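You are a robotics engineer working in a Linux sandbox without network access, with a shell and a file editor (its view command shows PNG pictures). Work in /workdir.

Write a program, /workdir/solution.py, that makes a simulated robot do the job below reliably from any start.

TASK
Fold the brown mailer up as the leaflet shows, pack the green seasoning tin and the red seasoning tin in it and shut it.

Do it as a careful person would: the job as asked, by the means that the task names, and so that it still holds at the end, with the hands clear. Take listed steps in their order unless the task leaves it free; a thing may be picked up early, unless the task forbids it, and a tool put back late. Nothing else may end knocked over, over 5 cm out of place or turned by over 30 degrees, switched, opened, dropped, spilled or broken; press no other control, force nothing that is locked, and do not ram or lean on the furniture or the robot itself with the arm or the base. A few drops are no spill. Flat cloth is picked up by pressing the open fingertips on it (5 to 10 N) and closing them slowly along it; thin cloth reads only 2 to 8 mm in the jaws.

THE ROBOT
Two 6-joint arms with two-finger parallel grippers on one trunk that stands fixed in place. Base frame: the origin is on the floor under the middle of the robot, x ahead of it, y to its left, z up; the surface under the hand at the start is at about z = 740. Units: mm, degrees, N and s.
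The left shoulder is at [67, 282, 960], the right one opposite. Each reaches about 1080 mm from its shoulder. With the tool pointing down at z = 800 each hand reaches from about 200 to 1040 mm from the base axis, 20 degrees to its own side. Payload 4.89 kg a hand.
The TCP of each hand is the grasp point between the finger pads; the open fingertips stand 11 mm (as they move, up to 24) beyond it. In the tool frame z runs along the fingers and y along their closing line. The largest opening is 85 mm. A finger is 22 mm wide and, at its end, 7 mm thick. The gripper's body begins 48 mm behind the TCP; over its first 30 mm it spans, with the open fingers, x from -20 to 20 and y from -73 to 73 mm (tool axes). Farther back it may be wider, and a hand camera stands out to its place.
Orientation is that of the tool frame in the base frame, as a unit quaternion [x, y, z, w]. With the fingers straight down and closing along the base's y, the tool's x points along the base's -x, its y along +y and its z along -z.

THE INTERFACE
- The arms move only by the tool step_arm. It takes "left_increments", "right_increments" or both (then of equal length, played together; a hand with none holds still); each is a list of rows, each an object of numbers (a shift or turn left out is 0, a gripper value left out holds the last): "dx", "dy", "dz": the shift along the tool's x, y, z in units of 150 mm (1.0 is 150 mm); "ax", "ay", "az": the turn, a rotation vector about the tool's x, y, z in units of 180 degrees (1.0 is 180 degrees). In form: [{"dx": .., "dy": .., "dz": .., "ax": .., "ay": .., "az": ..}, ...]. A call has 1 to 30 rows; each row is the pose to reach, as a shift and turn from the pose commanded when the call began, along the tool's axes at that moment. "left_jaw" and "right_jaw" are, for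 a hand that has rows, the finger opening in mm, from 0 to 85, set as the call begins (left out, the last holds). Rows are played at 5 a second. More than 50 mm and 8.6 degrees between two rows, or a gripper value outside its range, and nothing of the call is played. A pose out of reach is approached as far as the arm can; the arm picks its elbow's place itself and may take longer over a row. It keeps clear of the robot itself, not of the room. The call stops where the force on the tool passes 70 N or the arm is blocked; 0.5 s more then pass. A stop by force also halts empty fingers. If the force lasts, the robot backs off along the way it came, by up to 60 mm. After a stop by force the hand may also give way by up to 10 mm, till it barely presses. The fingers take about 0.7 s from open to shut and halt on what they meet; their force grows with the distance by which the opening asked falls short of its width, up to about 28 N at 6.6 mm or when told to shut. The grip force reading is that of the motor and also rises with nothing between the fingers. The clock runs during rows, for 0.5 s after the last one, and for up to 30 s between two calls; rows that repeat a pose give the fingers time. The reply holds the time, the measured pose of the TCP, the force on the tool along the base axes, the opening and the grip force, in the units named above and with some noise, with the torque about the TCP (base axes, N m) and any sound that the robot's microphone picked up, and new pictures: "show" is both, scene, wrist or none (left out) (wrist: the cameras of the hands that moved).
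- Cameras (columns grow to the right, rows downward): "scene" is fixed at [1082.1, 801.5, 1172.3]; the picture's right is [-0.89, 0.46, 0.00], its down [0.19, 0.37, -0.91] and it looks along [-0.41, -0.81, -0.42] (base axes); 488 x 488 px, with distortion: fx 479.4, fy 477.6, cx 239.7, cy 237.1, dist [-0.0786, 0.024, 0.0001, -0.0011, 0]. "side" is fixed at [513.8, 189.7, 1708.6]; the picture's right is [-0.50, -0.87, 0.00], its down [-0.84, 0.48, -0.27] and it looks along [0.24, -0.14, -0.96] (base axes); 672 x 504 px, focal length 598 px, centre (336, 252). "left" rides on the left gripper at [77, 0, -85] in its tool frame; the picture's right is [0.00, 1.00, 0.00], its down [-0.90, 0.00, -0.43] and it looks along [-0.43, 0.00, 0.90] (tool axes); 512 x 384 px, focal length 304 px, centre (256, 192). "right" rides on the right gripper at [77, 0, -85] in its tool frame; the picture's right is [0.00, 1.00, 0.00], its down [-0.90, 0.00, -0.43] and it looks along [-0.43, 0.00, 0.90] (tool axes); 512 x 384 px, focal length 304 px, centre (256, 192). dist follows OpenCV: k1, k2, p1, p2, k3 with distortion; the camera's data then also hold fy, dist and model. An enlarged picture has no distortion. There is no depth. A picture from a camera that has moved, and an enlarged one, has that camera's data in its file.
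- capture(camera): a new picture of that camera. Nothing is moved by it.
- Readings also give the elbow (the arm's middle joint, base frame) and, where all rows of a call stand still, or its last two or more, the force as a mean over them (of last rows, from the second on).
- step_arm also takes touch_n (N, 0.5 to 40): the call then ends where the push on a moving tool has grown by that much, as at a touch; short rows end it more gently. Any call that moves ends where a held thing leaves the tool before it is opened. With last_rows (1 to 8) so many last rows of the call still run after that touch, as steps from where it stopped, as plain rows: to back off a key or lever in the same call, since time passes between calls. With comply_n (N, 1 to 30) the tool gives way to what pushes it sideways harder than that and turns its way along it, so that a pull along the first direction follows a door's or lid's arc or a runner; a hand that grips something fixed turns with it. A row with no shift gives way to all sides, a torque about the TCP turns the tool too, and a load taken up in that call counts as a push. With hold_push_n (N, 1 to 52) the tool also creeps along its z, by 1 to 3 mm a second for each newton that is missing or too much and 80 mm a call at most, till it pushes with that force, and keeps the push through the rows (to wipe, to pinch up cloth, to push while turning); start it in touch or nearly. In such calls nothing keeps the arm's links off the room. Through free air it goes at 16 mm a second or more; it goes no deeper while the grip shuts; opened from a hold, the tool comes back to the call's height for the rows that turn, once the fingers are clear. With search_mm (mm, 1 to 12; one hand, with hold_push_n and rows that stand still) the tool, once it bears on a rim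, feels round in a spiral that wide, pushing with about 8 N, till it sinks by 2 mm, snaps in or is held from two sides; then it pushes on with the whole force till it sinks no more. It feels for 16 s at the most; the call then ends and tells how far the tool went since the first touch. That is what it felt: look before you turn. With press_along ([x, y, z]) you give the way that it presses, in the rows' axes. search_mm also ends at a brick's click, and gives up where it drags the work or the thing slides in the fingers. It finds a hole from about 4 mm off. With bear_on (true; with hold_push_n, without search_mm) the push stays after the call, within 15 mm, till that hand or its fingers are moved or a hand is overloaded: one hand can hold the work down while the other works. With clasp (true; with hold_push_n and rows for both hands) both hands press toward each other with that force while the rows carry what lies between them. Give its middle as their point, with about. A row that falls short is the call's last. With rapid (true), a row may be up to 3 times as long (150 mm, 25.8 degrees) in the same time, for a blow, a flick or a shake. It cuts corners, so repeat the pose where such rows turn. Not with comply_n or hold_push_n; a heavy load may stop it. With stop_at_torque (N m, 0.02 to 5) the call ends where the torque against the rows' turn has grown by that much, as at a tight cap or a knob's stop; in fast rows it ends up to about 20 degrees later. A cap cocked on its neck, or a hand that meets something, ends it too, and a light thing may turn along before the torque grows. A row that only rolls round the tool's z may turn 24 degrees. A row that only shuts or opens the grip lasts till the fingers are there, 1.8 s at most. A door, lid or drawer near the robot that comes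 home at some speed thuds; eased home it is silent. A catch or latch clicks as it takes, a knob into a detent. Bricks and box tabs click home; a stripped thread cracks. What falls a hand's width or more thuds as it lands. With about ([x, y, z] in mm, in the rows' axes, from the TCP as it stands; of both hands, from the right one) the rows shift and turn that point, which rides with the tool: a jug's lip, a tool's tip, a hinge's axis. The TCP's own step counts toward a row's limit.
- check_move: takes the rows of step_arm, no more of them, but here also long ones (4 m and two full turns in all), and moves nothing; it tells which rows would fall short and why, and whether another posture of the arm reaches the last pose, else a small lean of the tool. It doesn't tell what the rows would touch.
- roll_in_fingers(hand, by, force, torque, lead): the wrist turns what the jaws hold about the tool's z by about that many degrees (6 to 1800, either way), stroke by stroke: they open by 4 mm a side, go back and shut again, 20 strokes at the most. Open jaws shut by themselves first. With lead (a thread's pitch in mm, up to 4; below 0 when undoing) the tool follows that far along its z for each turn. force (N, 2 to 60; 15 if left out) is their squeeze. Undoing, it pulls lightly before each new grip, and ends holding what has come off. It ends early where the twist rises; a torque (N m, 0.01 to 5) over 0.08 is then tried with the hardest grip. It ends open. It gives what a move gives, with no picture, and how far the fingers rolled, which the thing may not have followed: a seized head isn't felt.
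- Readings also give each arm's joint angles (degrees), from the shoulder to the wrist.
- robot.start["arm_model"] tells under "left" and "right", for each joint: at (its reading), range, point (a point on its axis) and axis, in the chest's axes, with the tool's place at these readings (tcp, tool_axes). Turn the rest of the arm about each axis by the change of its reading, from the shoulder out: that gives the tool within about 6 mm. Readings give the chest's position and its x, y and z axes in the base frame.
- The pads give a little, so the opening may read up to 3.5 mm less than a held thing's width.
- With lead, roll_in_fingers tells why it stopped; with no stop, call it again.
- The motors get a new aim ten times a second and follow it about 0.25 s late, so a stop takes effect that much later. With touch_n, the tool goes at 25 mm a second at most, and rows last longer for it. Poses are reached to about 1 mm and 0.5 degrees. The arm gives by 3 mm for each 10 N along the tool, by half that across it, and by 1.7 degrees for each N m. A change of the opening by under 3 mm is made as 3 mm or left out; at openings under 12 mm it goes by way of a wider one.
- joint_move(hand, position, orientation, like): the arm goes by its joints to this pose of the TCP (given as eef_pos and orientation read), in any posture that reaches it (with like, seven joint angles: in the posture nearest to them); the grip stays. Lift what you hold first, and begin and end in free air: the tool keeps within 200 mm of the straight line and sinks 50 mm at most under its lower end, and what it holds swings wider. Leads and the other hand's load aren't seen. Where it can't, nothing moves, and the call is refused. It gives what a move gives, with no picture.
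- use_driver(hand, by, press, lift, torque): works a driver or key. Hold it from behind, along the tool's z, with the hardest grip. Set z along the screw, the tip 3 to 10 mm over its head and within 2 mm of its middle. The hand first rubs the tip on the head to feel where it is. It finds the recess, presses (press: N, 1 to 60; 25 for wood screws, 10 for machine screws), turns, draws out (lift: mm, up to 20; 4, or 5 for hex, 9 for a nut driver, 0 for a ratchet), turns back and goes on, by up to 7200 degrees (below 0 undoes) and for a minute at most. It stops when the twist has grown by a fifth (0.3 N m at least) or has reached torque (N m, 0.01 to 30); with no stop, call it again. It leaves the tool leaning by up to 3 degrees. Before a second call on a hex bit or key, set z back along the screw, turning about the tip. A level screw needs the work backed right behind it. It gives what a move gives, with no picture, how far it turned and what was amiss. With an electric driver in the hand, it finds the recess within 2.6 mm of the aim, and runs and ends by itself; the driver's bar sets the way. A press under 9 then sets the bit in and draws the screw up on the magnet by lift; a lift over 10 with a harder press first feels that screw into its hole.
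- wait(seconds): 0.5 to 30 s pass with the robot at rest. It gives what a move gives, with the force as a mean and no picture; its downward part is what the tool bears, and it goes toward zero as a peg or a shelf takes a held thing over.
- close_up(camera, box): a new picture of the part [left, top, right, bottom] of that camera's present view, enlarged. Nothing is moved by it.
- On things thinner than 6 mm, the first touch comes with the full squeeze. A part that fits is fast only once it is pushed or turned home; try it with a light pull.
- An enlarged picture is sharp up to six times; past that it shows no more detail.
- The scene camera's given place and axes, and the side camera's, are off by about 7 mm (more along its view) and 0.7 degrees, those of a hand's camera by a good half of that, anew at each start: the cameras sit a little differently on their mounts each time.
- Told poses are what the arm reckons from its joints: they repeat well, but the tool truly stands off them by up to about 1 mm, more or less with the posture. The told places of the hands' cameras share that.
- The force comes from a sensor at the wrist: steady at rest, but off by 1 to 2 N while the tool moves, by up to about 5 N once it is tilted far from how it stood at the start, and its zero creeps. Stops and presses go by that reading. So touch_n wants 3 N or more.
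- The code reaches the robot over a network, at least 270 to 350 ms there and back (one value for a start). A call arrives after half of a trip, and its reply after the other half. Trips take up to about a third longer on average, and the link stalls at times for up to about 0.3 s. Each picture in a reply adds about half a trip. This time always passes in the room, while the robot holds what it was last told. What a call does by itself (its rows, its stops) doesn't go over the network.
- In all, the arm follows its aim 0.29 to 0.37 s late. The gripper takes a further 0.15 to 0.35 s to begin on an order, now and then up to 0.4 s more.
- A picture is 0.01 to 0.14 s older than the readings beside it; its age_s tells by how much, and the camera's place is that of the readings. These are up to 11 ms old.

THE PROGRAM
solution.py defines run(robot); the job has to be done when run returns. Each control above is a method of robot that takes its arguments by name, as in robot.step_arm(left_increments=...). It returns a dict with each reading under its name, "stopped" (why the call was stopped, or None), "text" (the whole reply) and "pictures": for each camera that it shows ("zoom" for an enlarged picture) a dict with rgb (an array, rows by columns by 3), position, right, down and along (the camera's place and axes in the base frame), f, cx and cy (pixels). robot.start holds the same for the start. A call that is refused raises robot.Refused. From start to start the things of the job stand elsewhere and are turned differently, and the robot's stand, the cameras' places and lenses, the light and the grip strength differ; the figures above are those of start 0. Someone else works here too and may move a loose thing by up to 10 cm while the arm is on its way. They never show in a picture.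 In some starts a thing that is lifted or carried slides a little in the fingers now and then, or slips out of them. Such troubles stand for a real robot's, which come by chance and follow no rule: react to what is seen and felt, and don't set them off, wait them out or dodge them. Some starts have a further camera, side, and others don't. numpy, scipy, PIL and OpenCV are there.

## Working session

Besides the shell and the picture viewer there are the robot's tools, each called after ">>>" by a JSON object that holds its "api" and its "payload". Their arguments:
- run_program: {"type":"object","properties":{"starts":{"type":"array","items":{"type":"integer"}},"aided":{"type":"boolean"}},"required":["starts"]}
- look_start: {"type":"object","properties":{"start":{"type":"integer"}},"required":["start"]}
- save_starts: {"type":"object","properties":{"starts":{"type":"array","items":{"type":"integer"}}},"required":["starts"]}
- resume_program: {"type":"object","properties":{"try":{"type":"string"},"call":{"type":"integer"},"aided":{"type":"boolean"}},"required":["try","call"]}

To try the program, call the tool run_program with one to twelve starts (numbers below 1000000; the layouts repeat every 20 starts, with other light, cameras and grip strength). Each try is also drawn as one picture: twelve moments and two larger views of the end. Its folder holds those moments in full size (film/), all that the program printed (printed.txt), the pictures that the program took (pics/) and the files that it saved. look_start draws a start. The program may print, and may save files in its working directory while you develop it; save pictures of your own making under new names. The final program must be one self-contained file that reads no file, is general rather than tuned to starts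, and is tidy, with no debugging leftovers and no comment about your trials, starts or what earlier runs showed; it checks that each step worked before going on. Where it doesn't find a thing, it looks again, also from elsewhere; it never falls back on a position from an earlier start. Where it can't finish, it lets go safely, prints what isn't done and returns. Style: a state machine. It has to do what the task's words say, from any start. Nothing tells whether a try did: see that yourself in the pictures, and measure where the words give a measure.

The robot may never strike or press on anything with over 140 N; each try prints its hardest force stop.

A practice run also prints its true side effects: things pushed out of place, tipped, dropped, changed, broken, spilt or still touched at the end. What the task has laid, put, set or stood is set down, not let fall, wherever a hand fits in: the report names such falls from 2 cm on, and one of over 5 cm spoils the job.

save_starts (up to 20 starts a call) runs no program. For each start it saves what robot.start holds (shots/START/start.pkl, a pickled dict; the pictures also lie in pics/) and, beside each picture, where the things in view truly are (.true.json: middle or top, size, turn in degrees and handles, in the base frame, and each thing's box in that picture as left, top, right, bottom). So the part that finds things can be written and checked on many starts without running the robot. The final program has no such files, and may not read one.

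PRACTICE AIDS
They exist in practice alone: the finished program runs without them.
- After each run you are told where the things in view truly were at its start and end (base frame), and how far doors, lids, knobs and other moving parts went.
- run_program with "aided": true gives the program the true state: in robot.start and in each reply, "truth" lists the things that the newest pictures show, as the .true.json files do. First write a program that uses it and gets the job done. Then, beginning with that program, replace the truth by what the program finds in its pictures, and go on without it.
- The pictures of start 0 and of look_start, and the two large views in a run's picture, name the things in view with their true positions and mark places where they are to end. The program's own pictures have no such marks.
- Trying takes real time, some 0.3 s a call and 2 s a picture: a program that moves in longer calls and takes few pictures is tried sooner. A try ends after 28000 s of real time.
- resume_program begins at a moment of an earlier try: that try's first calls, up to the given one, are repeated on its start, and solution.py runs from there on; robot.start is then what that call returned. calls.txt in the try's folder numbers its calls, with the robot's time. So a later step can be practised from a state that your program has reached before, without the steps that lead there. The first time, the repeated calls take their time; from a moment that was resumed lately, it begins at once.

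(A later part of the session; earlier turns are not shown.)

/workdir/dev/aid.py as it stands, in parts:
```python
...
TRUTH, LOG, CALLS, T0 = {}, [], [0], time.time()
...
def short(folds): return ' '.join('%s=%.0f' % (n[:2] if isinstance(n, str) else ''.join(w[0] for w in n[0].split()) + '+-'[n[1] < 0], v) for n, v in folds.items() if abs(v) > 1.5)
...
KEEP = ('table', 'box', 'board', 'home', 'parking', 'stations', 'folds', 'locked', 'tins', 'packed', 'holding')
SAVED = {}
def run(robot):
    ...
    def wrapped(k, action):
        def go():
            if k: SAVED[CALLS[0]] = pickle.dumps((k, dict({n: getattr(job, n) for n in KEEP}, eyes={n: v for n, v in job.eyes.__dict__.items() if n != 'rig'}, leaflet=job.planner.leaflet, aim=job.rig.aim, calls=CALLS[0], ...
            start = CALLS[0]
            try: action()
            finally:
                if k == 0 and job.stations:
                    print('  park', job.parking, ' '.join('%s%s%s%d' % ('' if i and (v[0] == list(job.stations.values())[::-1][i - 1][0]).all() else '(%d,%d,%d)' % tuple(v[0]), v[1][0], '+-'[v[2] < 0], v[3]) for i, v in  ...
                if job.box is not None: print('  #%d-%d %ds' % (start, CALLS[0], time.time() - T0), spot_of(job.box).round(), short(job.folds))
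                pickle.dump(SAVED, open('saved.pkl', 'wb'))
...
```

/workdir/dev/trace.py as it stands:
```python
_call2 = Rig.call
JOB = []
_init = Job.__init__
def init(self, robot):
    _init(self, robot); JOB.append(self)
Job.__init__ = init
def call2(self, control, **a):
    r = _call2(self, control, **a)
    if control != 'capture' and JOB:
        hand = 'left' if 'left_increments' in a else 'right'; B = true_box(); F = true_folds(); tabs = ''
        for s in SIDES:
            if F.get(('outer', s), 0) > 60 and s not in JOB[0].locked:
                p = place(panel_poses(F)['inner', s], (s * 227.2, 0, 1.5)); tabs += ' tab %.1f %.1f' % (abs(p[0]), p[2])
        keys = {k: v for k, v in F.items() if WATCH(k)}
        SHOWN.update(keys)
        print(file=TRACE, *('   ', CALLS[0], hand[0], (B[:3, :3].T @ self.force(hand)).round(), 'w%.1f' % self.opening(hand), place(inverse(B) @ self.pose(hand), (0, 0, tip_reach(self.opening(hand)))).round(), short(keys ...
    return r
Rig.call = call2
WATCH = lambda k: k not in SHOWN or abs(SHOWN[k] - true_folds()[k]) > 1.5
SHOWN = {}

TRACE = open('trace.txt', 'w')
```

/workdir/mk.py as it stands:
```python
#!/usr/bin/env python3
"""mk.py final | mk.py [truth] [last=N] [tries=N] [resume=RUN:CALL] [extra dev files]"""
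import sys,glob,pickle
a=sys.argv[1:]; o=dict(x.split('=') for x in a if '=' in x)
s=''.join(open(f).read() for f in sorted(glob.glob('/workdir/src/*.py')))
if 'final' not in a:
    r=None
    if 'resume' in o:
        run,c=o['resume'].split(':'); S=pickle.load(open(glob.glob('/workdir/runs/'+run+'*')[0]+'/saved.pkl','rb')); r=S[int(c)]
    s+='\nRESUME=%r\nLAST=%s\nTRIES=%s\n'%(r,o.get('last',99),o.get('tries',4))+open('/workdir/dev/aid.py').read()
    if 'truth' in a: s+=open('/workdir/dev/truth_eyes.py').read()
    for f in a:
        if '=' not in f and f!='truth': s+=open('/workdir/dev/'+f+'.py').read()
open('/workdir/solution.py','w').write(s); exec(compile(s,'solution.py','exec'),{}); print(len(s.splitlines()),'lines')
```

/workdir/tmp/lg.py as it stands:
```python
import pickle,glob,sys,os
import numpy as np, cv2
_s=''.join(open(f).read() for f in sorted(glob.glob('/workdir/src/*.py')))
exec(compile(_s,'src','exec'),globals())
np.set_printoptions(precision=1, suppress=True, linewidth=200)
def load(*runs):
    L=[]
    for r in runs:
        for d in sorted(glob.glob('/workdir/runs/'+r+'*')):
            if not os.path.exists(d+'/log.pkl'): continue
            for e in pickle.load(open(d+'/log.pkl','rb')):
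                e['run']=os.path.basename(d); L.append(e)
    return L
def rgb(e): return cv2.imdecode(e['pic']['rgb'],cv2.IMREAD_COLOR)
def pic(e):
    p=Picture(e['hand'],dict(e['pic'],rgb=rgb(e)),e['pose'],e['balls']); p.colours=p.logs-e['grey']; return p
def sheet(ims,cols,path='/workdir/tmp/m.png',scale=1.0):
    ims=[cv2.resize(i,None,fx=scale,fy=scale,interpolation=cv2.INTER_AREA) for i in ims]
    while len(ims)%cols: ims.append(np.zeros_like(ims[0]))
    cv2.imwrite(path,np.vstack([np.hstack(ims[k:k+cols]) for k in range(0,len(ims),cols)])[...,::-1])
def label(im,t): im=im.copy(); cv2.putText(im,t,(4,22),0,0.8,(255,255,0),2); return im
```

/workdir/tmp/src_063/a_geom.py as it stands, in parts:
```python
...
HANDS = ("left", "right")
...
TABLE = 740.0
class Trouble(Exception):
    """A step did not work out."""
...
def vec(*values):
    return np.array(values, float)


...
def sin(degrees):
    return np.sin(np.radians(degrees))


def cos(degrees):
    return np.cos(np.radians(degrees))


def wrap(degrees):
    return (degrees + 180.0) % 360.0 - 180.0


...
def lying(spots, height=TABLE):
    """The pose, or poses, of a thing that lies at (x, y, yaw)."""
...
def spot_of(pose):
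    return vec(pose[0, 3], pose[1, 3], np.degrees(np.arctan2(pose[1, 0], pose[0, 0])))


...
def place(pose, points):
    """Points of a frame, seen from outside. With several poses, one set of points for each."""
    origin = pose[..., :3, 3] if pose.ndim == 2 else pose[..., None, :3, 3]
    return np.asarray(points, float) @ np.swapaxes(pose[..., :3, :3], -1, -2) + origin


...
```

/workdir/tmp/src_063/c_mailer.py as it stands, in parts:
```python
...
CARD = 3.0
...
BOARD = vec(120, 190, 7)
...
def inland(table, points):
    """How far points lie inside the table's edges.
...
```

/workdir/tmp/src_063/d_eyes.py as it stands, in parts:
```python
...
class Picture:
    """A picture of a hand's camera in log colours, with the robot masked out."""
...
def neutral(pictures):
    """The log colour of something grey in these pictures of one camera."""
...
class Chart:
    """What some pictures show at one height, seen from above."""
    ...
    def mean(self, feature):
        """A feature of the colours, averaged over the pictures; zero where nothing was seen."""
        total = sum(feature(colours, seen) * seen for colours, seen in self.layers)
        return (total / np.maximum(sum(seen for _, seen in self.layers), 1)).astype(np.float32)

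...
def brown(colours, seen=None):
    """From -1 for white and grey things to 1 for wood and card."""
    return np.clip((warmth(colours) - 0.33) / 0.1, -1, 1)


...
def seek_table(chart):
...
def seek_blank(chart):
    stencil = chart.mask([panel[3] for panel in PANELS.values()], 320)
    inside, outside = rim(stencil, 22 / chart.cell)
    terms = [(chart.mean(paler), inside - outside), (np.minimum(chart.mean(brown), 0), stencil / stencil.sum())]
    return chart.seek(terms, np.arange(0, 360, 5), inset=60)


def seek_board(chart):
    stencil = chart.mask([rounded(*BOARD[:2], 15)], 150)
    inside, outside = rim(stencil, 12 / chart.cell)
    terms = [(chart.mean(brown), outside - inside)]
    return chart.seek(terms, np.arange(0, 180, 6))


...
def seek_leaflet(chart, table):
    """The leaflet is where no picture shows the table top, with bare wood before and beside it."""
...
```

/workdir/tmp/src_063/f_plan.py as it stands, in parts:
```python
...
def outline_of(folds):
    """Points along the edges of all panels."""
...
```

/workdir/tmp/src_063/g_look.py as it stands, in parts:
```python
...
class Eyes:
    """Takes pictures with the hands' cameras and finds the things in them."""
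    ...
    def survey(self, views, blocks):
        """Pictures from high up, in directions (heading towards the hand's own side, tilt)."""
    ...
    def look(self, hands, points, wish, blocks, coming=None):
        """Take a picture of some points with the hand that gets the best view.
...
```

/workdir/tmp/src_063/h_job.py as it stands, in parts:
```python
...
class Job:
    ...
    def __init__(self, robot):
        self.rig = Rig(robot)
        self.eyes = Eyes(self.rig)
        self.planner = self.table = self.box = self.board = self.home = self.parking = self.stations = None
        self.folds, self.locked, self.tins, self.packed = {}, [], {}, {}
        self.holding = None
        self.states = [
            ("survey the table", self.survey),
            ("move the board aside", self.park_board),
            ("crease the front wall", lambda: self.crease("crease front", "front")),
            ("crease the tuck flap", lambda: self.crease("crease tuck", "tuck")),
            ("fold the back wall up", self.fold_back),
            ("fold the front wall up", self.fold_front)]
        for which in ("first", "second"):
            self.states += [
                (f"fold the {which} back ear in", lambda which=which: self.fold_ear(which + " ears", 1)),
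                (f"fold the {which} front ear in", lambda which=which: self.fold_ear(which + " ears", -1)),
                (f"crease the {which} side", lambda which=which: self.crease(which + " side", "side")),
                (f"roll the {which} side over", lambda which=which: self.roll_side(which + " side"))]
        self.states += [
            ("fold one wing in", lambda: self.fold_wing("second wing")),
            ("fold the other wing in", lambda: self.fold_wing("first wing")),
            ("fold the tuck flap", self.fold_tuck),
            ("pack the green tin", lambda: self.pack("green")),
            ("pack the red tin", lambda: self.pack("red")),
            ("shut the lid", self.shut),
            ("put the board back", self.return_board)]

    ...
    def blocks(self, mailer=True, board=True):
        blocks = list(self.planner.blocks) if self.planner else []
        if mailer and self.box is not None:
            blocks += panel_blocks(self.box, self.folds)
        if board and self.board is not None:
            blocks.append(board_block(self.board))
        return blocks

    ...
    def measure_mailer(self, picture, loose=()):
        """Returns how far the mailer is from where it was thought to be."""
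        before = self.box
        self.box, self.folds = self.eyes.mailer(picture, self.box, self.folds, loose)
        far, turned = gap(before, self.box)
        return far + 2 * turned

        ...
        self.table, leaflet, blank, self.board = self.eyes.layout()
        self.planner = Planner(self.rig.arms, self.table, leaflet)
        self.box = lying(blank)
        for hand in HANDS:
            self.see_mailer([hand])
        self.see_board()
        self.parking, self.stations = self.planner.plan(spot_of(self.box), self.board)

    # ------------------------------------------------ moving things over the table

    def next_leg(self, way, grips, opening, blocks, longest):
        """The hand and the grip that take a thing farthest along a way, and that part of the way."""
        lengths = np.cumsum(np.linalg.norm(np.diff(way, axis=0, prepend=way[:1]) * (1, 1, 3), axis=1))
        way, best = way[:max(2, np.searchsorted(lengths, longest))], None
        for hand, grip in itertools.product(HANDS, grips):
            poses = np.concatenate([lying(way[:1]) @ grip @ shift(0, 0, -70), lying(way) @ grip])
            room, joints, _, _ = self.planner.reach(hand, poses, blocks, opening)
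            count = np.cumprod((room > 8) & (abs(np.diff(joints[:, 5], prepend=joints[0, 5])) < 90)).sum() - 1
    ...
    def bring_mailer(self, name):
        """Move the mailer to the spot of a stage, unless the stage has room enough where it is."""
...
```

View /workdir/tmp/m.png

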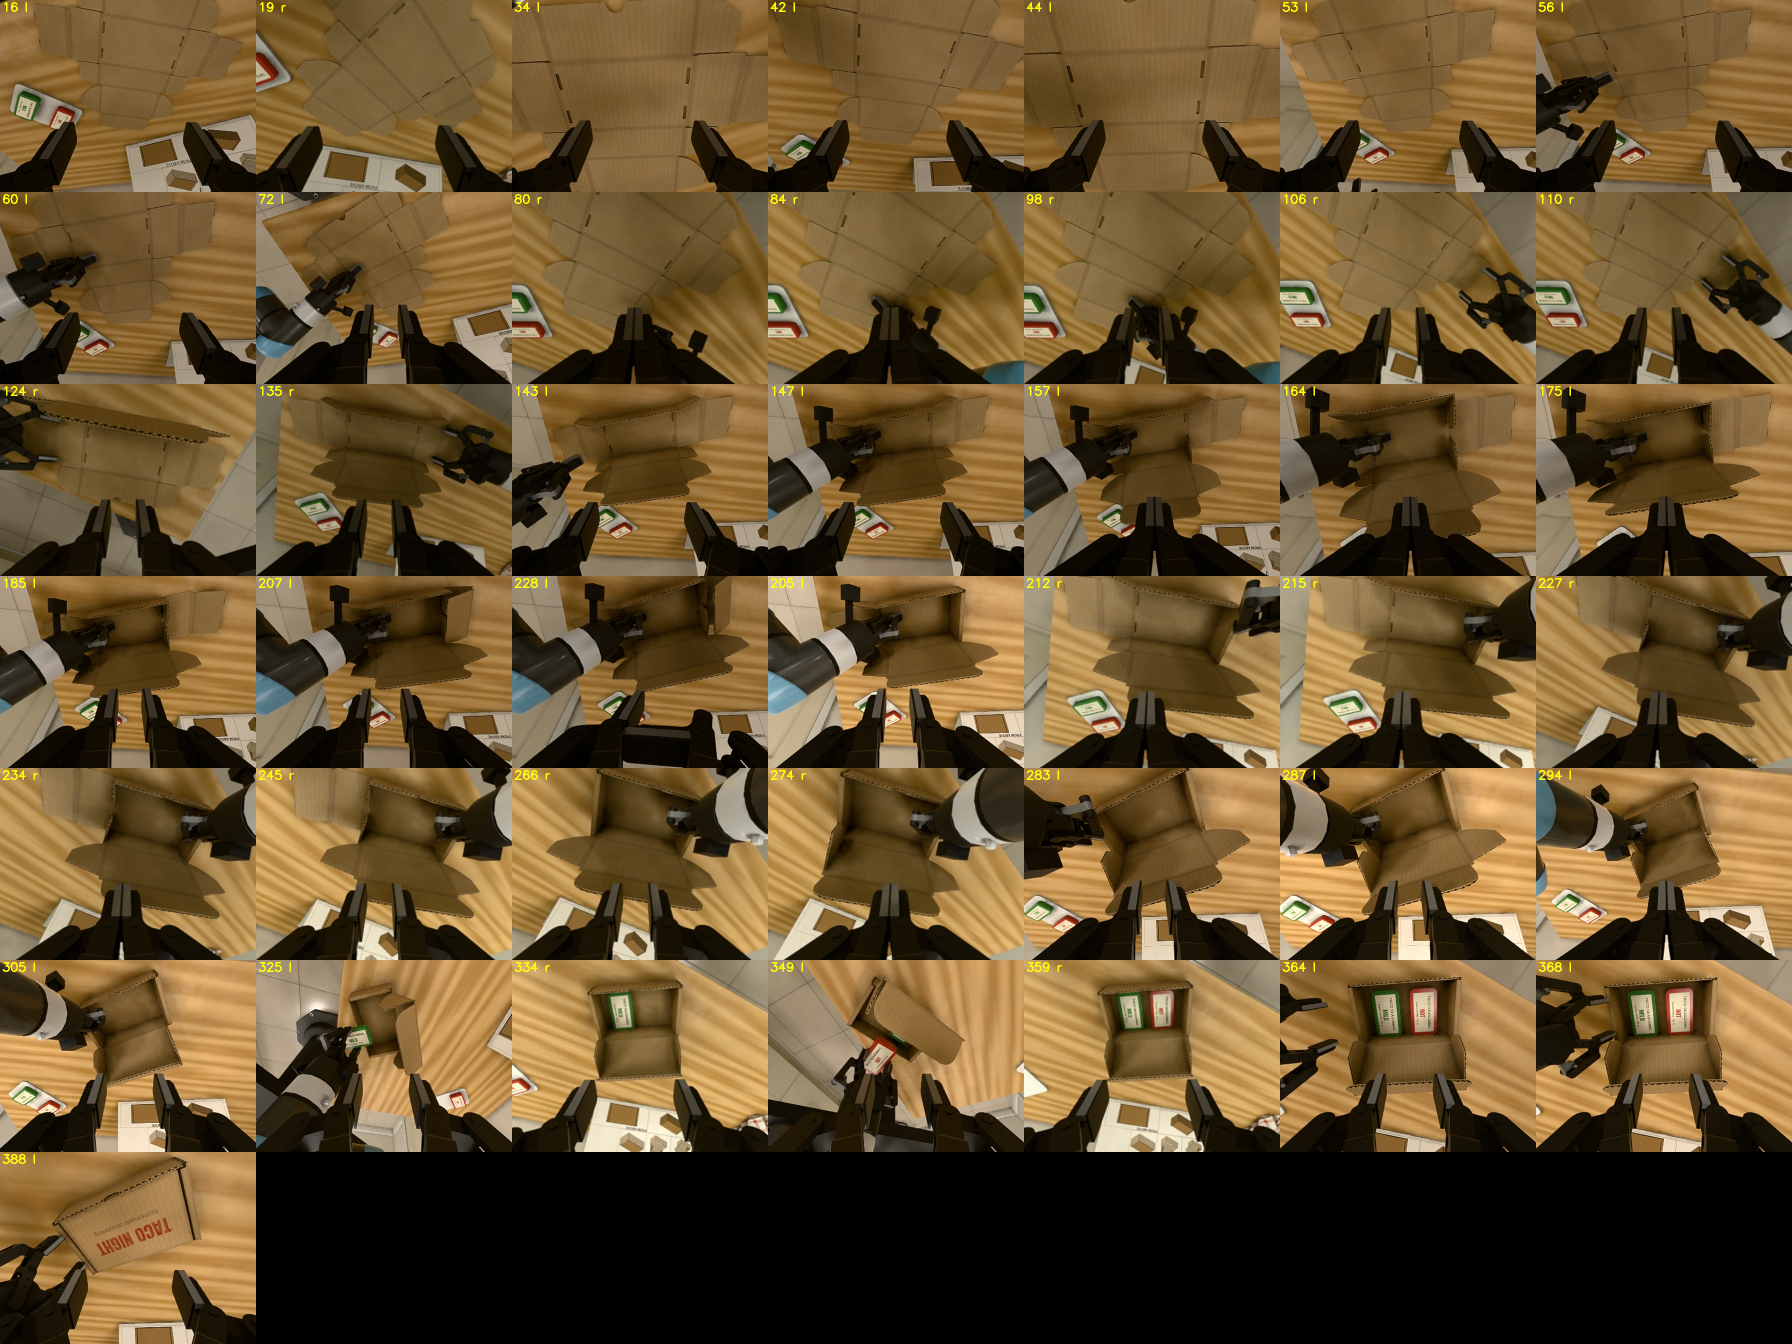

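```bash
cd /workdir && python3 - <<'E'
exec(open('tmp/lg.py').read())
L=load('058','063'); M={e['call']:e for e in L if e['what']=='mailer'}
sheet([cv2.resize(rgb(M[c])[:300],None,fx=1.8,fy=1.8,interpolation=cv2.INTER_CUBIC) for c in (72,106,175,266,305,364)],2)
E
```

```text
(no output)
```

View /workdir/tmp/m.png

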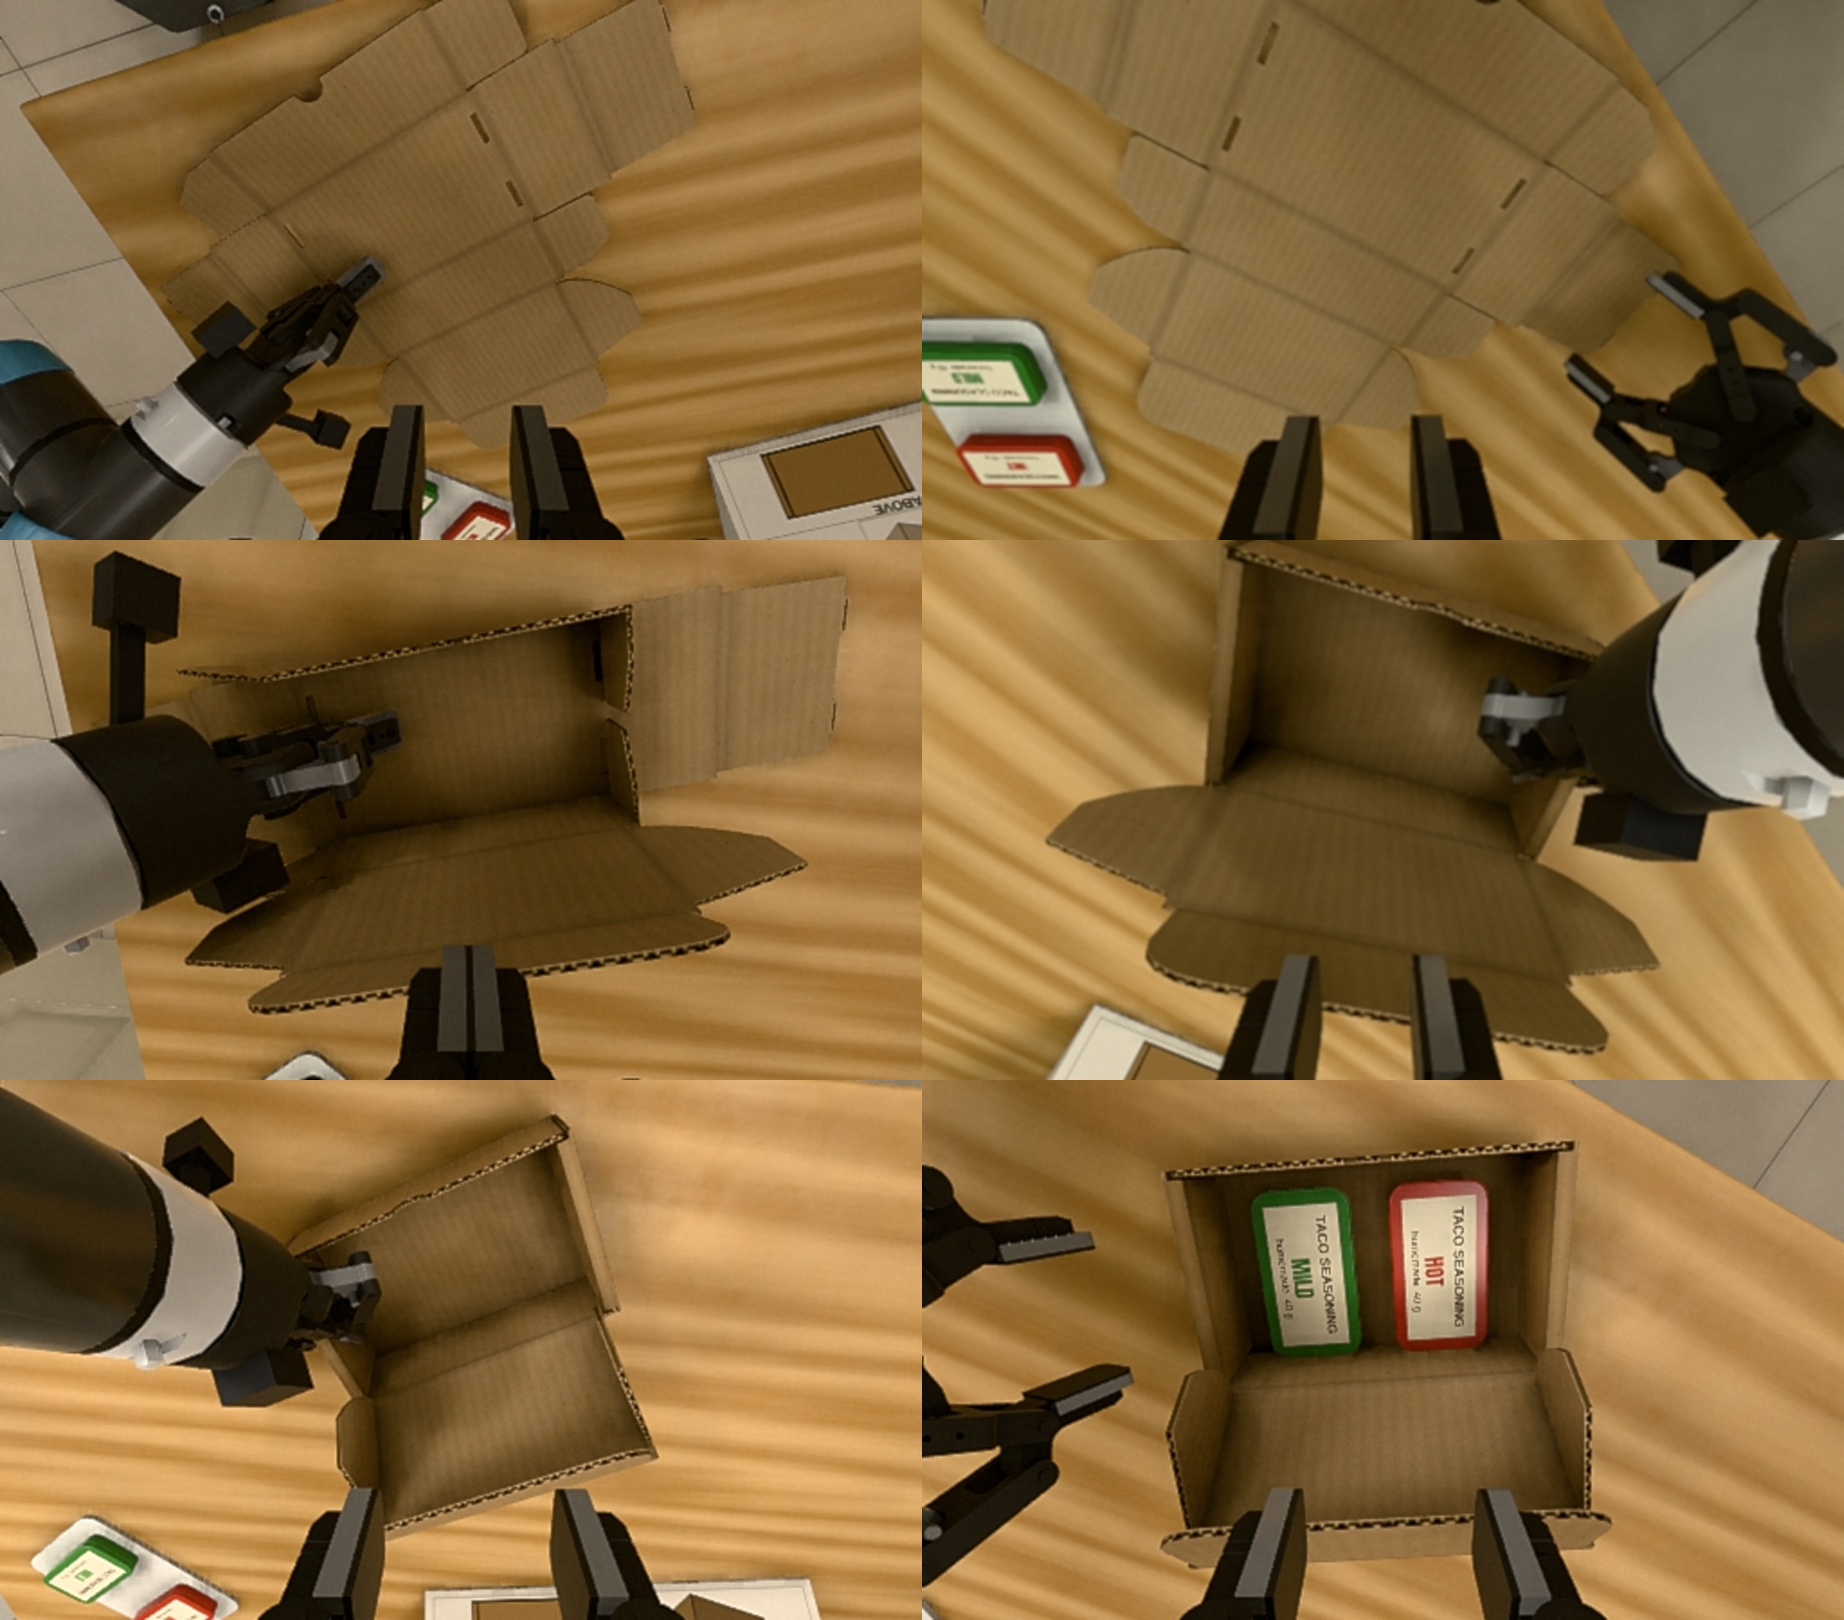

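```bash
cd /workdir && python3 - <<'E'
s=open('src/h_job.py').read()
s=s.replace('''            ("crease the front wall", lambda''','''            ("calibrate the cameras on the blank", self.calibrate),
            ("crease the front wall", lambda''')
s=s.replace('''    # ------------------------------------------------ moving things over the table
''','''    def calibrate(self):
        """Both cameras look at the blank from all sides, which tells how they sit on their mounts."""
        self.bring_mailer("crease front")
        pictures = []
        for hand, bearing in itertools.product(HANDS, (0, 90, 180, 270)):
            points = place(self.box, outline_of(self.folds))
            pictures.append(self.eyes.look([hand], points, vec(cos(bearing), sin(bearing), 1.8), self.blocks()))
            if self.measure_mailer(pictures[-1]) > 25:
                raise Trouble("the blank was moved")
        self.box = self.eyes.calibrate(pictures, self.box)

    # ------------------------------------------------ moving things over the table
''')
open('src/h_job.py','w').write(s)
s=open('dev/truth_eyes.py').read()
s+='''def calibrate(self, pictures, box):
    for p in pictures: p.entry['calib'] = True
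    return box
Eyes.calibrate = calibrate
'''
open('dev/truth_eyes.py','w').write(s)
s=open('dev/trace.py').read()
s=s.replace("if l.startswith('heard')] or ''","if l.startswith('heard')] or '', (r.get('stopped') or '')[:90]")
open('dev/trace.py','w').write(s)
s=open('dev/aid.py').read()
s=s.replace("""                if job.box is not None: print('  #%d-%d %ds' % (start, CALLS[0], time.time() - T0), spot_of(job.box).round(), short(job.folds))""",
"""                if job.box is not None: print('  #%d %ds' % (CALLS[0], time.time() - T0), '%d,%d,%d' % tuple(spot_of(job.box)), short({n: v for n, v in job.folds.items() if abs(v - TOLD.get(n, 0)) > 2.5})); TOLD.update(job.folds)""")
s=s.replace("SAVED = {}","SAVED, TOLD = {}, {}\n_print = print\ndef print(*a, **k):\n    if a[0] != 'done:': _print(*a, **k)")
open('dev/aid.py','w').write(s)
E
./mk.py truth tries=2 trace; rm -f trace.txt
```

```text
1812 lines
```

>>> {"api": "run_program", "payload": {"starts": [1,2,3], "aided": true}}

```text
start 1: the program ran to its end; ended at 72 s after 32 calls; force stops 0; side effects: none; picture: runs/064_start1/film.png
truly, at the start (base frame, mm): brown mailer middle [430.0, 621.0, 741.0], turned -57.0 degrees; seasoning tin middle [484.0, 333.0, 756.0], turned -120.0 degrees; brown mailer inside top [433.0, 623.0, 743.0], turned -57.0 degrees; seasoning tin middle [571.0, 284.0, 756.0], turned -120.0 degrees; brown mailer left inner wall middle [324.0, 784.0, 741.0], turned to 0.0 degrees (shut 90.0, open 0.0); brown mailer left wall top middle [342.0, 755.0, 741.0], turned to 0.0 degrees (shut 90.0, open 0.0); brown mailer left outer wall middle [361.0, 726.0, 741.0], turned to -0.0 degrees (shut 90.0, open 0.0); brown mailer left front ear middle [297.0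, 670.0, 741.0], turned to -0.0 degrees (shut 90.0, open 0.0); brown mailer left back ear middle [438.0, 762.0, 741.0], turned to 0.0 degrees (shut 90.0, open 0.0); brown mailer left lid wing middle [514.0, 802.0, 741.0], turned to 0.0 degrees (shut 90.0, open 0.0); brown mailer front wall middle [358.0, 574.0, 741.0], turned to 0.0 degrees (shut 90.0, open 0.0); brown mailer back wall middle [502.0, 668.0, 741.0], turned to -0.0 degrees (shut 90.0, open 0.0); brown mailer lid middle [572.0, 714.0, 741.0], turned to -0.0 degrees (shut 90.0, open 0.0); prep board middle [527.0, 309.0, 743.0], turned -120.0 degrees; brown mailer right front ear middle [422.0, 480.0, 741.0], turned to -0.0 degrees (shut 90.0, open 0.0); brown mailer right outer wall middle [498.0, 516.0, 741.0], turned to -0.0 degrees (shut 90.0, open 0.0)
truly, at the end (base frame, mm): brown mailer middle [430.0, 621.0, 741.0], turned -57.0 degrees; seasoning tin middle [484.0, 333.0, 756.0], turned -120.0 degrees; brown mailer inside top [433.0, 623.0, 743.0], turned -57.0 degrees; seasoning tin middle [571.0, 284.0, 756.0], turned -120.0 degrees; brown mailer front wall middle [358.0, 574.0, 741.0], turned to 0.0 degrees (shut 90.0, open 0.0); brown mailer right front ear middle [422.0, 480.0, 741.0], turned to -0.0 degrees (shut 90.0, open 0.0); brown mailer right outer wall middle [498.0, 516.0, 741.0], turned to -0.0 degrees (shut 90.0, open 0.0); brown mailer back wall middle [502.0, 668.0, 741.0], turned to -0.0 degrees (shut 90.0, open 0.0); brown mailer right wall top middle [517.0, 487.0, 741.0], turned to 0.0 degrees (shut 90.0, open 0.0); brown mailer right back ear middle [562.0, 572.0, 741.0], turned to 0.0 degrees (shut 90.0, open 0.0); brown mailer right inner wall middle [536.0, 458.0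, 741.0], turned to 0.0 degrees (shut 90.0, open 0.0); brown mailer left front ear middle [297.0, 670.0, 741.0], turned to -0.0 degrees (shut 90.0, open 0.0); brown mailer left outer wall middle [361.0, 726.0, 741.0], turned to -0.0 degrees (shut 90.0, open 0.0); brown mailer left back ear middle [438.0, 762.0, 741.0], turned to 0.0 degrees (shut 90.0, open 0.0); brown mailer left wall top middle [342.0, 755.0, 741.0], turned to 0.0 degrees (shut 90.0, open 0.0); brown mailer lid middle [572.0, 714.0, 741.0], turned to -0.0 degrees (shut 90.0, open 0.0)
truly, parts that move: brown mailer left inner wall turns from 90 (shut) to 0 (open) degrees: 0 at the start, 0 to 0 on the way, 0 at the end; brown mailer left wall top turns from 90 (shut) to 0 (open) degrees: 0 at the start, 0 to 0 on the way, 0 at the end; brown mailer left outer wall turns from 90 (shut) to 0 (open) degrees: -0 at the start, -0 to -0 on the way, -0 at the end; brown mailer left front ear turns from 90 (shut) to 0 (open) degrees: -0 at the start, -0 to -0 on the way, -0 at the end; brown mailer left back ear turns from 90 (shut) to 0 (open) degrees: 0 at the start, 0 to 0 on the way, 0 at the end; brown mailer left lid wing turns from 90 (shut) to 0 (open) degrees: 0 at the start, 0 to 0 on the way, 0 at the end; brown mailer front wall turns from 90 (shut) to 0 (open) degrees: 0 at the start, 0 to 0 on the way, 0 at the end; brown mailer back wall turns from 90 (shut) to 0 (open) degrees: -0 at the start, -0 to -0 on the way, -0 at the end
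  #16 33s 430,621,-57 
trouble (survey the table): no hand gets a view of the work
  #32 65s 430,621,-57 
trouble (survey the table): no hand gets a view of the work
NOT DONE

start 2: the program ran to its end; ended at 203 s after 74 calls; force stops 0; side effects: tin board was pushed out of place; picture: runs/064_start2/film.png
truly, at the start (base frame, mm): brown mailer middle [793.0, 154.0, 741.0], turned -136.0 degrees; seasoning tin middle [683.0, -209.0, 756.0], turned 17.0 degrees; brown mailer inside top [796.0, 151.0, 743.0], turned -136.0 degrees; seasoning tin middle [654.0, -113.0, 756.0], turned 17.0 degrees; brown mailer left front ear middle [816.0, 294.0, 741.0], turned to -0.0 degrees (shut 90.0, open 0.0); prep board middle [669.0, -161.0, 743.0], turned 17.0 degrees; brown mailer front wall middle [734.0, 216.0, 741.0], turned to 0.0 degrees (shut 90.0, open 0.0); brown mailer left outer wall middle [883.0, 241.0, 741.0], turned to -0.0 degrees (shut 90.0, open 0.0); brown mailer left wall top middle [908.0, 265.0, 741.0], turned to 0.0 degrees (shut 90.0, open 0.0); brown mailer left inner wall middle [933.0, 289.0, 741.0], turned to 0.0 degrees (shut 90.0, open 0.0); brown mailer right front ear middle [653.0, 136.0, 741.0], turned to -0.0 degrees (shut 90.0, open 0.0); brown mailer right inner wall middle [653.0, 20.0, 741.0], turned to 0.0 degrees (shut 90.0, open 0.0); brown mailer left back ear middle [933.0, 173.0, 741.0], turned to 0.0 degrees (shut 90.0, open 0.0); brown mailer right outer wall middle [703.0, 67.0, 741.0], turned to -0.0 degrees (shut 90.0, open 0.0); brown mailer right wall top middle [678.0, 43.0, 741.0], turned to 0.0 degrees (shut 90.0, open 0.0); brown mailer back wall middle [852.0, 93.0, 741.0], turned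 to -0.0 degrees (shut 90.0, open 0.0)
truly, at the end (base frame, mm): brown mailer middle [607.0, -23.0, 742.0], turned -132.0 degrees; seasoning tin middle [814.0, -524.0, 756.0], turned 17.0 degrees; brown mailer inside top [610.0, -26.0, 743.0], turned -132.0 degrees; seasoning tin middle [785.0, -429.0, 756.0], turned 17.0 degrees; prep board middle [800.0, -476.0, 743.0], turned 17.0 degrees; brown mailer tuck flap middle [792.0, -190.0, 742.0], turned to 0.0 degrees (shut 90.0, open 0.0); brown mailer right lid wing middle [663.0, -215.0, 742.0], turned to 0.1 degrees (shut 90.0, open 0.0); brown mailer lid middle [733.0, -137.0, 742.0], turned to -0.0 degrees (shut 90.0, open 0.0); brown mailer right back ear middle [593.0, -164.0, 742.0], turned to 0.0 degrees (shut 90.0, open 0.0); mailer leaflet middle [1092.0, -136.0, 873.0], turned -149.0 degrees; brown mailer left lid wing middle [803.0, -58.0, 742.0], turned to 0.0 degrees (shut 90.0, open 0.0); brown mailer back wall middle [671.0, -81.0, 742.0], turned to 0.0 degrees (shut 90.0, open 0.0)
truly, parts that move: brown mailer left front ear turns from 90 (shut) to 0 (open) degrees: -0 at the start, -0 to 0.1 on the way, 0.1 at the end; brown mailer front wall turns from 90 (shut) to 0 (open) degrees: 0 at the start, 0 to 0.1 on the way, 0.1 at the end; brown mailer left outer wall turns from 90 (shut) to 0 (open) degrees: -0 at the start, -0 to 0.1 on the way, 0.1 at the end; brown mailer left wall top turns from 90 (shut) to 0 (open) degrees: 0 at the start, 0 to 0 on the way, 0 at the end; brown mailer left inner wall turns from 90 (shut) to 0 (open) degrees: 0 at the start, 0 to 0 on the way, 0 at the end; brown mailer right front ear turns from 90 (shut) to 0 (open) degrees: -0 at the start, -0 to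 -0 on the way, 0 at the end; brown mailer right inner wall turns from 90 (shut) to 0 (open) degrees: 0 at the start, 0 to 0 on the way, -0 at the end; brown mailer left back ear turns from 90 (shut) to 0 (open) degrees: 0 at the start, 0 to 0.1 on the way, 0.1 at the end
  park [ 800. -475.   17.] (600,-25,-135)l-33 r-33 r-18 r+52 r+65 r+46 (500,-50,-120)l-35 l-35 l-35 r+35 l-35 r+35 l-33
  #21 57s 793,154,-136 
  #31 99s 793,154,-136 
  #62 209s 607,-23,-132 
trouble (calibrate the cameras on the blank): the right hand finds no clear way
  #74 237s 607,-23,-132 
trouble (calibrate the cameras on the blank): the right hand finds no clear way
NOT DONE

start 3: the program ran to its end; ended at 126 s after 65 calls; force stops 0; side effects: none; picture: runs/064_start3/film.png
truly, at the start (base frame, mm): brown mailer middle [361.0, 694.0, 741.0], turned -97.0 degrees; seasoning tin middle [381.0, 298.0, 756.0], turned 31.0 degrees; brown mailer inside top [365.0, 693.0, 743.0], turned -97.0 degrees; seasoning tin middle [330.0, 384.0, 756.0], turned 31.0 degrees; brown mailer left front ear middle [291.0, 817.0, 741.0], turned to -0.0 degrees (shut 90.0, open 0.0); brown mailer left inner wall middle [384.0, 887.0, 741.0], turned to 0.0 degrees (shut 90.0, open 0.0); brown mailer left wall top middle [380.0, 853.0, 741.0], turned to 0.0 degrees (shut 90.0, open 0.0); brown mailer left outer wall middle [376.0, 818.0, 741.0], turned to -0.0 degrees (shut 90.0, open 0.0); brown mailer front wall middle [276.0, 704.0, 741.0], turned to 0.0 degrees (shut 90.0, open 0.0); brown mailer left back ear middle [458.0, 797.0, 741.0], turned to 0.0 degrees (shut 90.0, open 0.0); brown mailer right front ear middle [263.0, 591.0, 741.0], turned to -0.0 degrees (shut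 90.0, open 0.0); brown mailer back wall middle [446.0, 684.0, 741.0], turned to -0.0 degrees (shut 90.0, open 0.0); prep board middle [356.0, 341.0, 743.0], turned 31.0 degrees
truly, at the end (base frame, mm): brown mailer middle [361.0, 694.0, 741.0], turned -97.0 degrees; seasoning tin middle [381.0, 298.0, 756.0], turned 31.0 degrees; brown mailer inside top [365.0, 693.0, 743.0], turned -97.0 degrees; seasoning tin middle [330.0, 384.0, 756.0], turned 31.0 degrees
truly, parts that move: brown mailer left front ear turns from 90 (shut) to 0 (open) degrees: -0 at the start, -0 to -0 on the way, -0 at the end; brown mailer left inner wall turns from 90 (shut) to 0 (open) degrees: 0 at the start, 0 to 0 on the way, 0 at the end; brown mailer left wall top turns from 90 (shut) to 0 (open) degrees: 0 at the start, 0 to 0 on the way, 0 at the end; brown mailer left outer wall turns from 90 (shut) to 0 (open) degrees: -0 at the start, -0 to -0 on the way, -0 at the end; brown mailer front wall turns from 90 (shut) to 0 (open) degrees: 0 at the start, 0 to 0 on the way, 0 at the end; brown mailer left back ear turns from 90 (shut) to 0 (open) degrees: 0 at the start, 0 to 0 on the way, 0 at the end; brown mailer right front ear turns from 90 (shut) to 0 (open) degrees: -0 at the start, -0 to -0 on the way, -0 at the end; brown mailer back wall turns from 90 (shut) to 0 (open) degrees: -0 at the start, -0 to -0 on the way, -0 at the end
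trouble (survey the table): not found: leaflet, blank
trouble (survey the table): not found: leaflet
NOT DONE
```

```bash
cd /workdir; cat tmp/pl.py; cat tmp/sv.py; ls shots | head -30 | tr '\n' ' '; python3 -c "
import pickle; L=pickle.load(open('tmp/layouts.pkl','rb')); print(type(L), L[3])"
```

```text
exec(open('/workdir/tmp/sv.py').read())
for f in ('e_ways','f_plan'): exec(open('/workdir/src/'+f+'.py').read())
import time
ST=pickle.load(open('shots/0/start.pkl','rb')); ARM={h:Arm(ST,h) for h in HANDS}; LAY=pickle.load(open('tmp/layouts.pkl','rb'))
def show(st):
    line=''; last=None
    for name in STAGES:
        sp,h,s,m=st[name]
        if last is None or (sp!=last).any(): line+=' (%d,%d,%d):'%tuple(sp)
        last=sp; line+=' %s%s%d'%(h[0],'+-'[s<0],m)
    return line
if __name__=='__main__':
  for n in map(int,sys.argv[1:]):
    t=time.time(); l=LAY[n]; P=Planner(ARM,lying(l['table']),lying(l['leaflet']))
    try: park,st=P.plan(l['blank'],l['board']); print(n,'%.0fs'%(time.time()-t),park[:2].astype(int),show(st),flush=True); pickle.dump((park,st),open('tmp/plan%d.pkl'%n,'wb'))
    except Trouble as e: print(n,e)
import pickle,glob,sys,json
sys.path.insert(0,'/workdir')
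exec(open('/workdir/src/a_geom.py').read()); exec(open('/workdir/src/b_arm.py').read())
np.set_printoptions(precision=2, suppress=True, linewidth=200)
def survey(n):
    f=[g for g in glob.glob('/workdir/runs/05[567]_start%d/survey.pkl'%n)]
    return pickle.load(open(f[0],'rb'))
def truth(n):
    out={}
    for f in glob.glob('/workdir/shots/%d/pics/*.true.json'%n):
        d=json.load(open(f)); d=d if isinstance(d,list) else d.get('things',d)
        for t in d:
            if 'now' not in t: out[(t['name'],t.get('colour',''))]=t
    for s in survey(n):
        for t in s['truth'] or []:
            if 'now' not in t: out[(t['name'],t.get('colour',''))]=t
    return out
for f in ('c_mailer','d_eyes'): exec(open('/workdir/src/'+f+'.py').read())
def pics(n):
    P=[Picture(s['hand'],s['pic'],s['pose'],s['balls']) for s in survey(n)]
    for h in HANDS:
        g=neutral([p for p in P if p.hand==h])
        for p in P:
            if p.hand==h: p.colours=p.logs-g
    return P
0 1 10 11 12 13 14 15 16 17 18 19 2 3 4 5 6 7 8 9 <class 'dict'> {'table': array([190.,  56., -90.]), 'leaflet': array([650., 705., -84.]), 'blank': array([361., 694., -97.]), 'board': array([356., 341.,  31.])}
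```

```bash
cd /workdir && python3 - <<'E'
exec(open('tmp/lg.py').read())
L=load('064_start3'); print([(e['call'],e['what']) for e in L])
sheet([label(rgb(e),'%d %s'%(e['call'],e['hand'][0])) for e in L[:14]],5,scale=0.6)
E
```

```text
[(4, 'survey'), (6, 'survey'), (8, 'survey'), (10, 'survey'), (12, 'survey'), (14, 'survey'), (19, 'survey'), (21, 'survey'), (23, 'survey'), (25, 'survey'), (27, 'survey'), (29, 'survey'), (31, 'survey'), (33, 'survey'), (37, 'survey'), (39, 'survey'), (41, 'survey'), (43, 'survey'), (45, 'survey'), (47, 'survey'), (51, 'survey'), (53, 'survey'), (55, 'survey'), (57, 'survey'), (59, 'survey'), (61, 'survey'), (63, 'survey'), (65, 'survey')]
```

View /workdir/tmp/m.png

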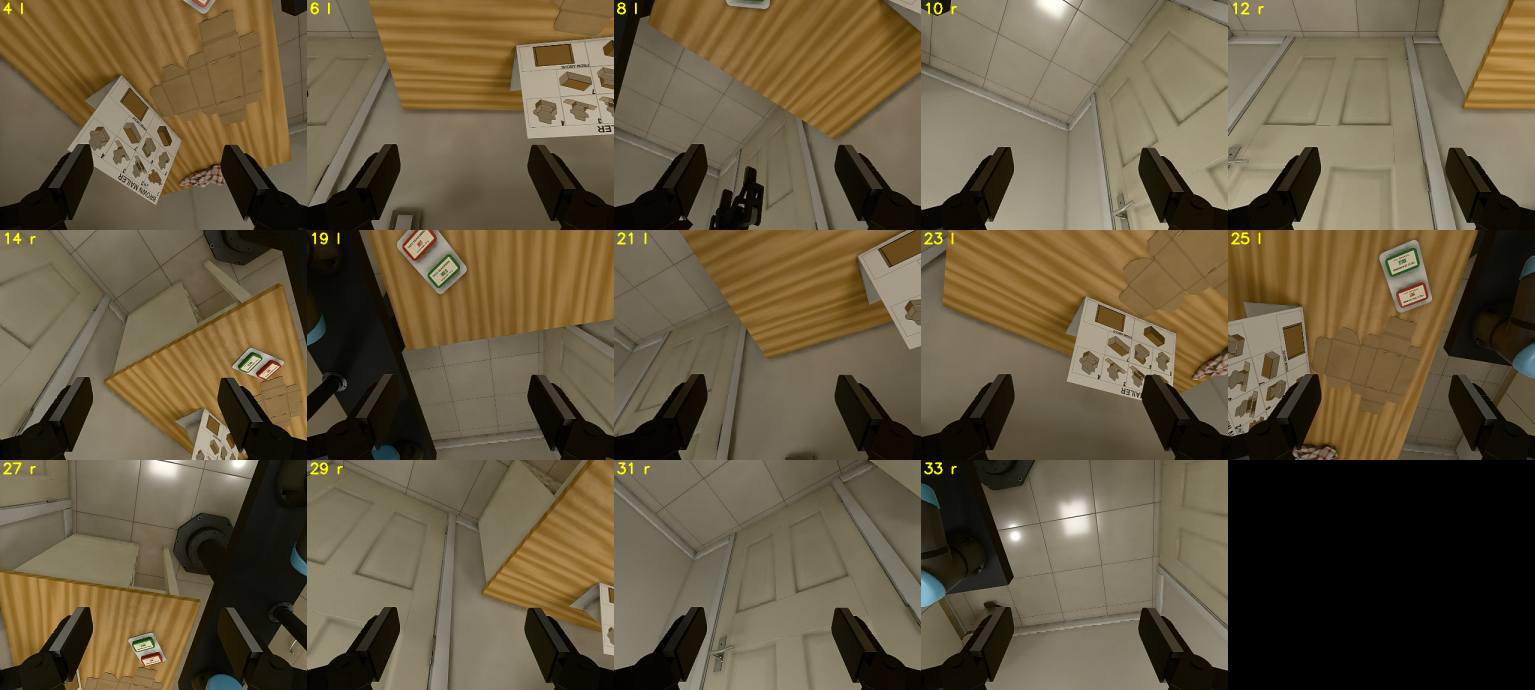

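```bash
cd /workdir && cat > tmp/lay.py <<'E'
exec(open('/workdir/tmp/lg.py').read())
LAY=pickle.load(open('/workdir/tmp/layouts.pkl','rb'))
def old(n):
    S=pickle.load(open(glob.glob('/workdir/runs/05[567]_start%d/survey.pkl'%n)[0],'rb'))
    return greyed([Picture(s['hand'],s['pic'],s['pose'],s['balls']) for s in S])
def greyed(P):
    for h in HANDS:
        g=neutral([p for p in P if p.hand==h])
        for p in P:
            if p.hand==h: p.colours=p.logs-g
    return P
def test(P,n,tag=''):
    corner,sure=seek_table(Chart(P,TABLE,(650,100),900,8)); table=lying(corner)
    chart=Chart(P,TABLE+CARD,(650,100),950,5,table)
    (lf,clear),(bl,plain)=seek_leaflet(chart,table),seek_blank(chart)
    bo,white=seek_board(Chart(P,TABLE+BOARD[2],(650,100),750,5,table)); l=LAY[n%20]
    d=lambda a,b,k=1:'%3d %3d'%(np.linalg.norm((a-b)[:2]),wrap(k*(a[2]-b[2]))/k)
    print(n,tag,'table',d(corner,l['table']),'%.2f'%sure,'| leaf',d(lf,l['leaflet']),'%.2f'%clear,'| blank',d(bl,l['blank']),'%.2f'%plain,'| board',d(bo,l['board'],2),'%.2f'%white,flush=True)
    return chart
if __name__=='__main__':
    for r in sys.argv[1:]:
        if '_' not in r: test(old(int(r)),int(r),'old'); continue
        L=[e for e in load(r) if e['what']=='survey']; n=int(r.split('start')[1])
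        c=test(greyed([pic(e) for e in L[:6]]),n,'6')
        if len(L)>=14 and L[6]['call']<22: c=test(greyed([pic(e) for e in L[:14]]),n,'14')
        top=np.zeros(c.inland.shape)
        for colours,seen in c.layers:
            parts,_=ndimage.label(seen&(brown(colours)>0)); top=np.maximum(top,np.where((parts>0)&(np.bincount(parts.ravel())[parts]*25>20000),255,seen*90))
        cv2.imwrite('/workdir/tmp/m.png',cv2.resize(np.hstack([top,128+127*c.mean(paler)]).astype(np.uint8),None,fx=2,fy=2))
E
python3 tmp/lay.py 058_start8 064_start1 064_start2 064_start3
```

```text
8 6 table   8   0 1.83 | leaf   5   1 1.98 | blank   4   0 0.85 | board   5   2 1.34
1 6 table  16   0 1.82 | leaf   5   0 1.97 | blank   5   0 0.81 | board   2  -1 1.30
2 6 table   8   1 1.83 | leaf   5   0 1.97 | blank   2   0 0.74 | board   7  -1 0.89
3 6 table 784  90 1.76 | leaf 214  90 0.88 | blank   6  -1 0.57 | board   6   0 1.31
3 14 table 784  90 1.70 | leaf 214  90 0.86 | blank   6  -1 0.56 | board   1   0 1.10
```

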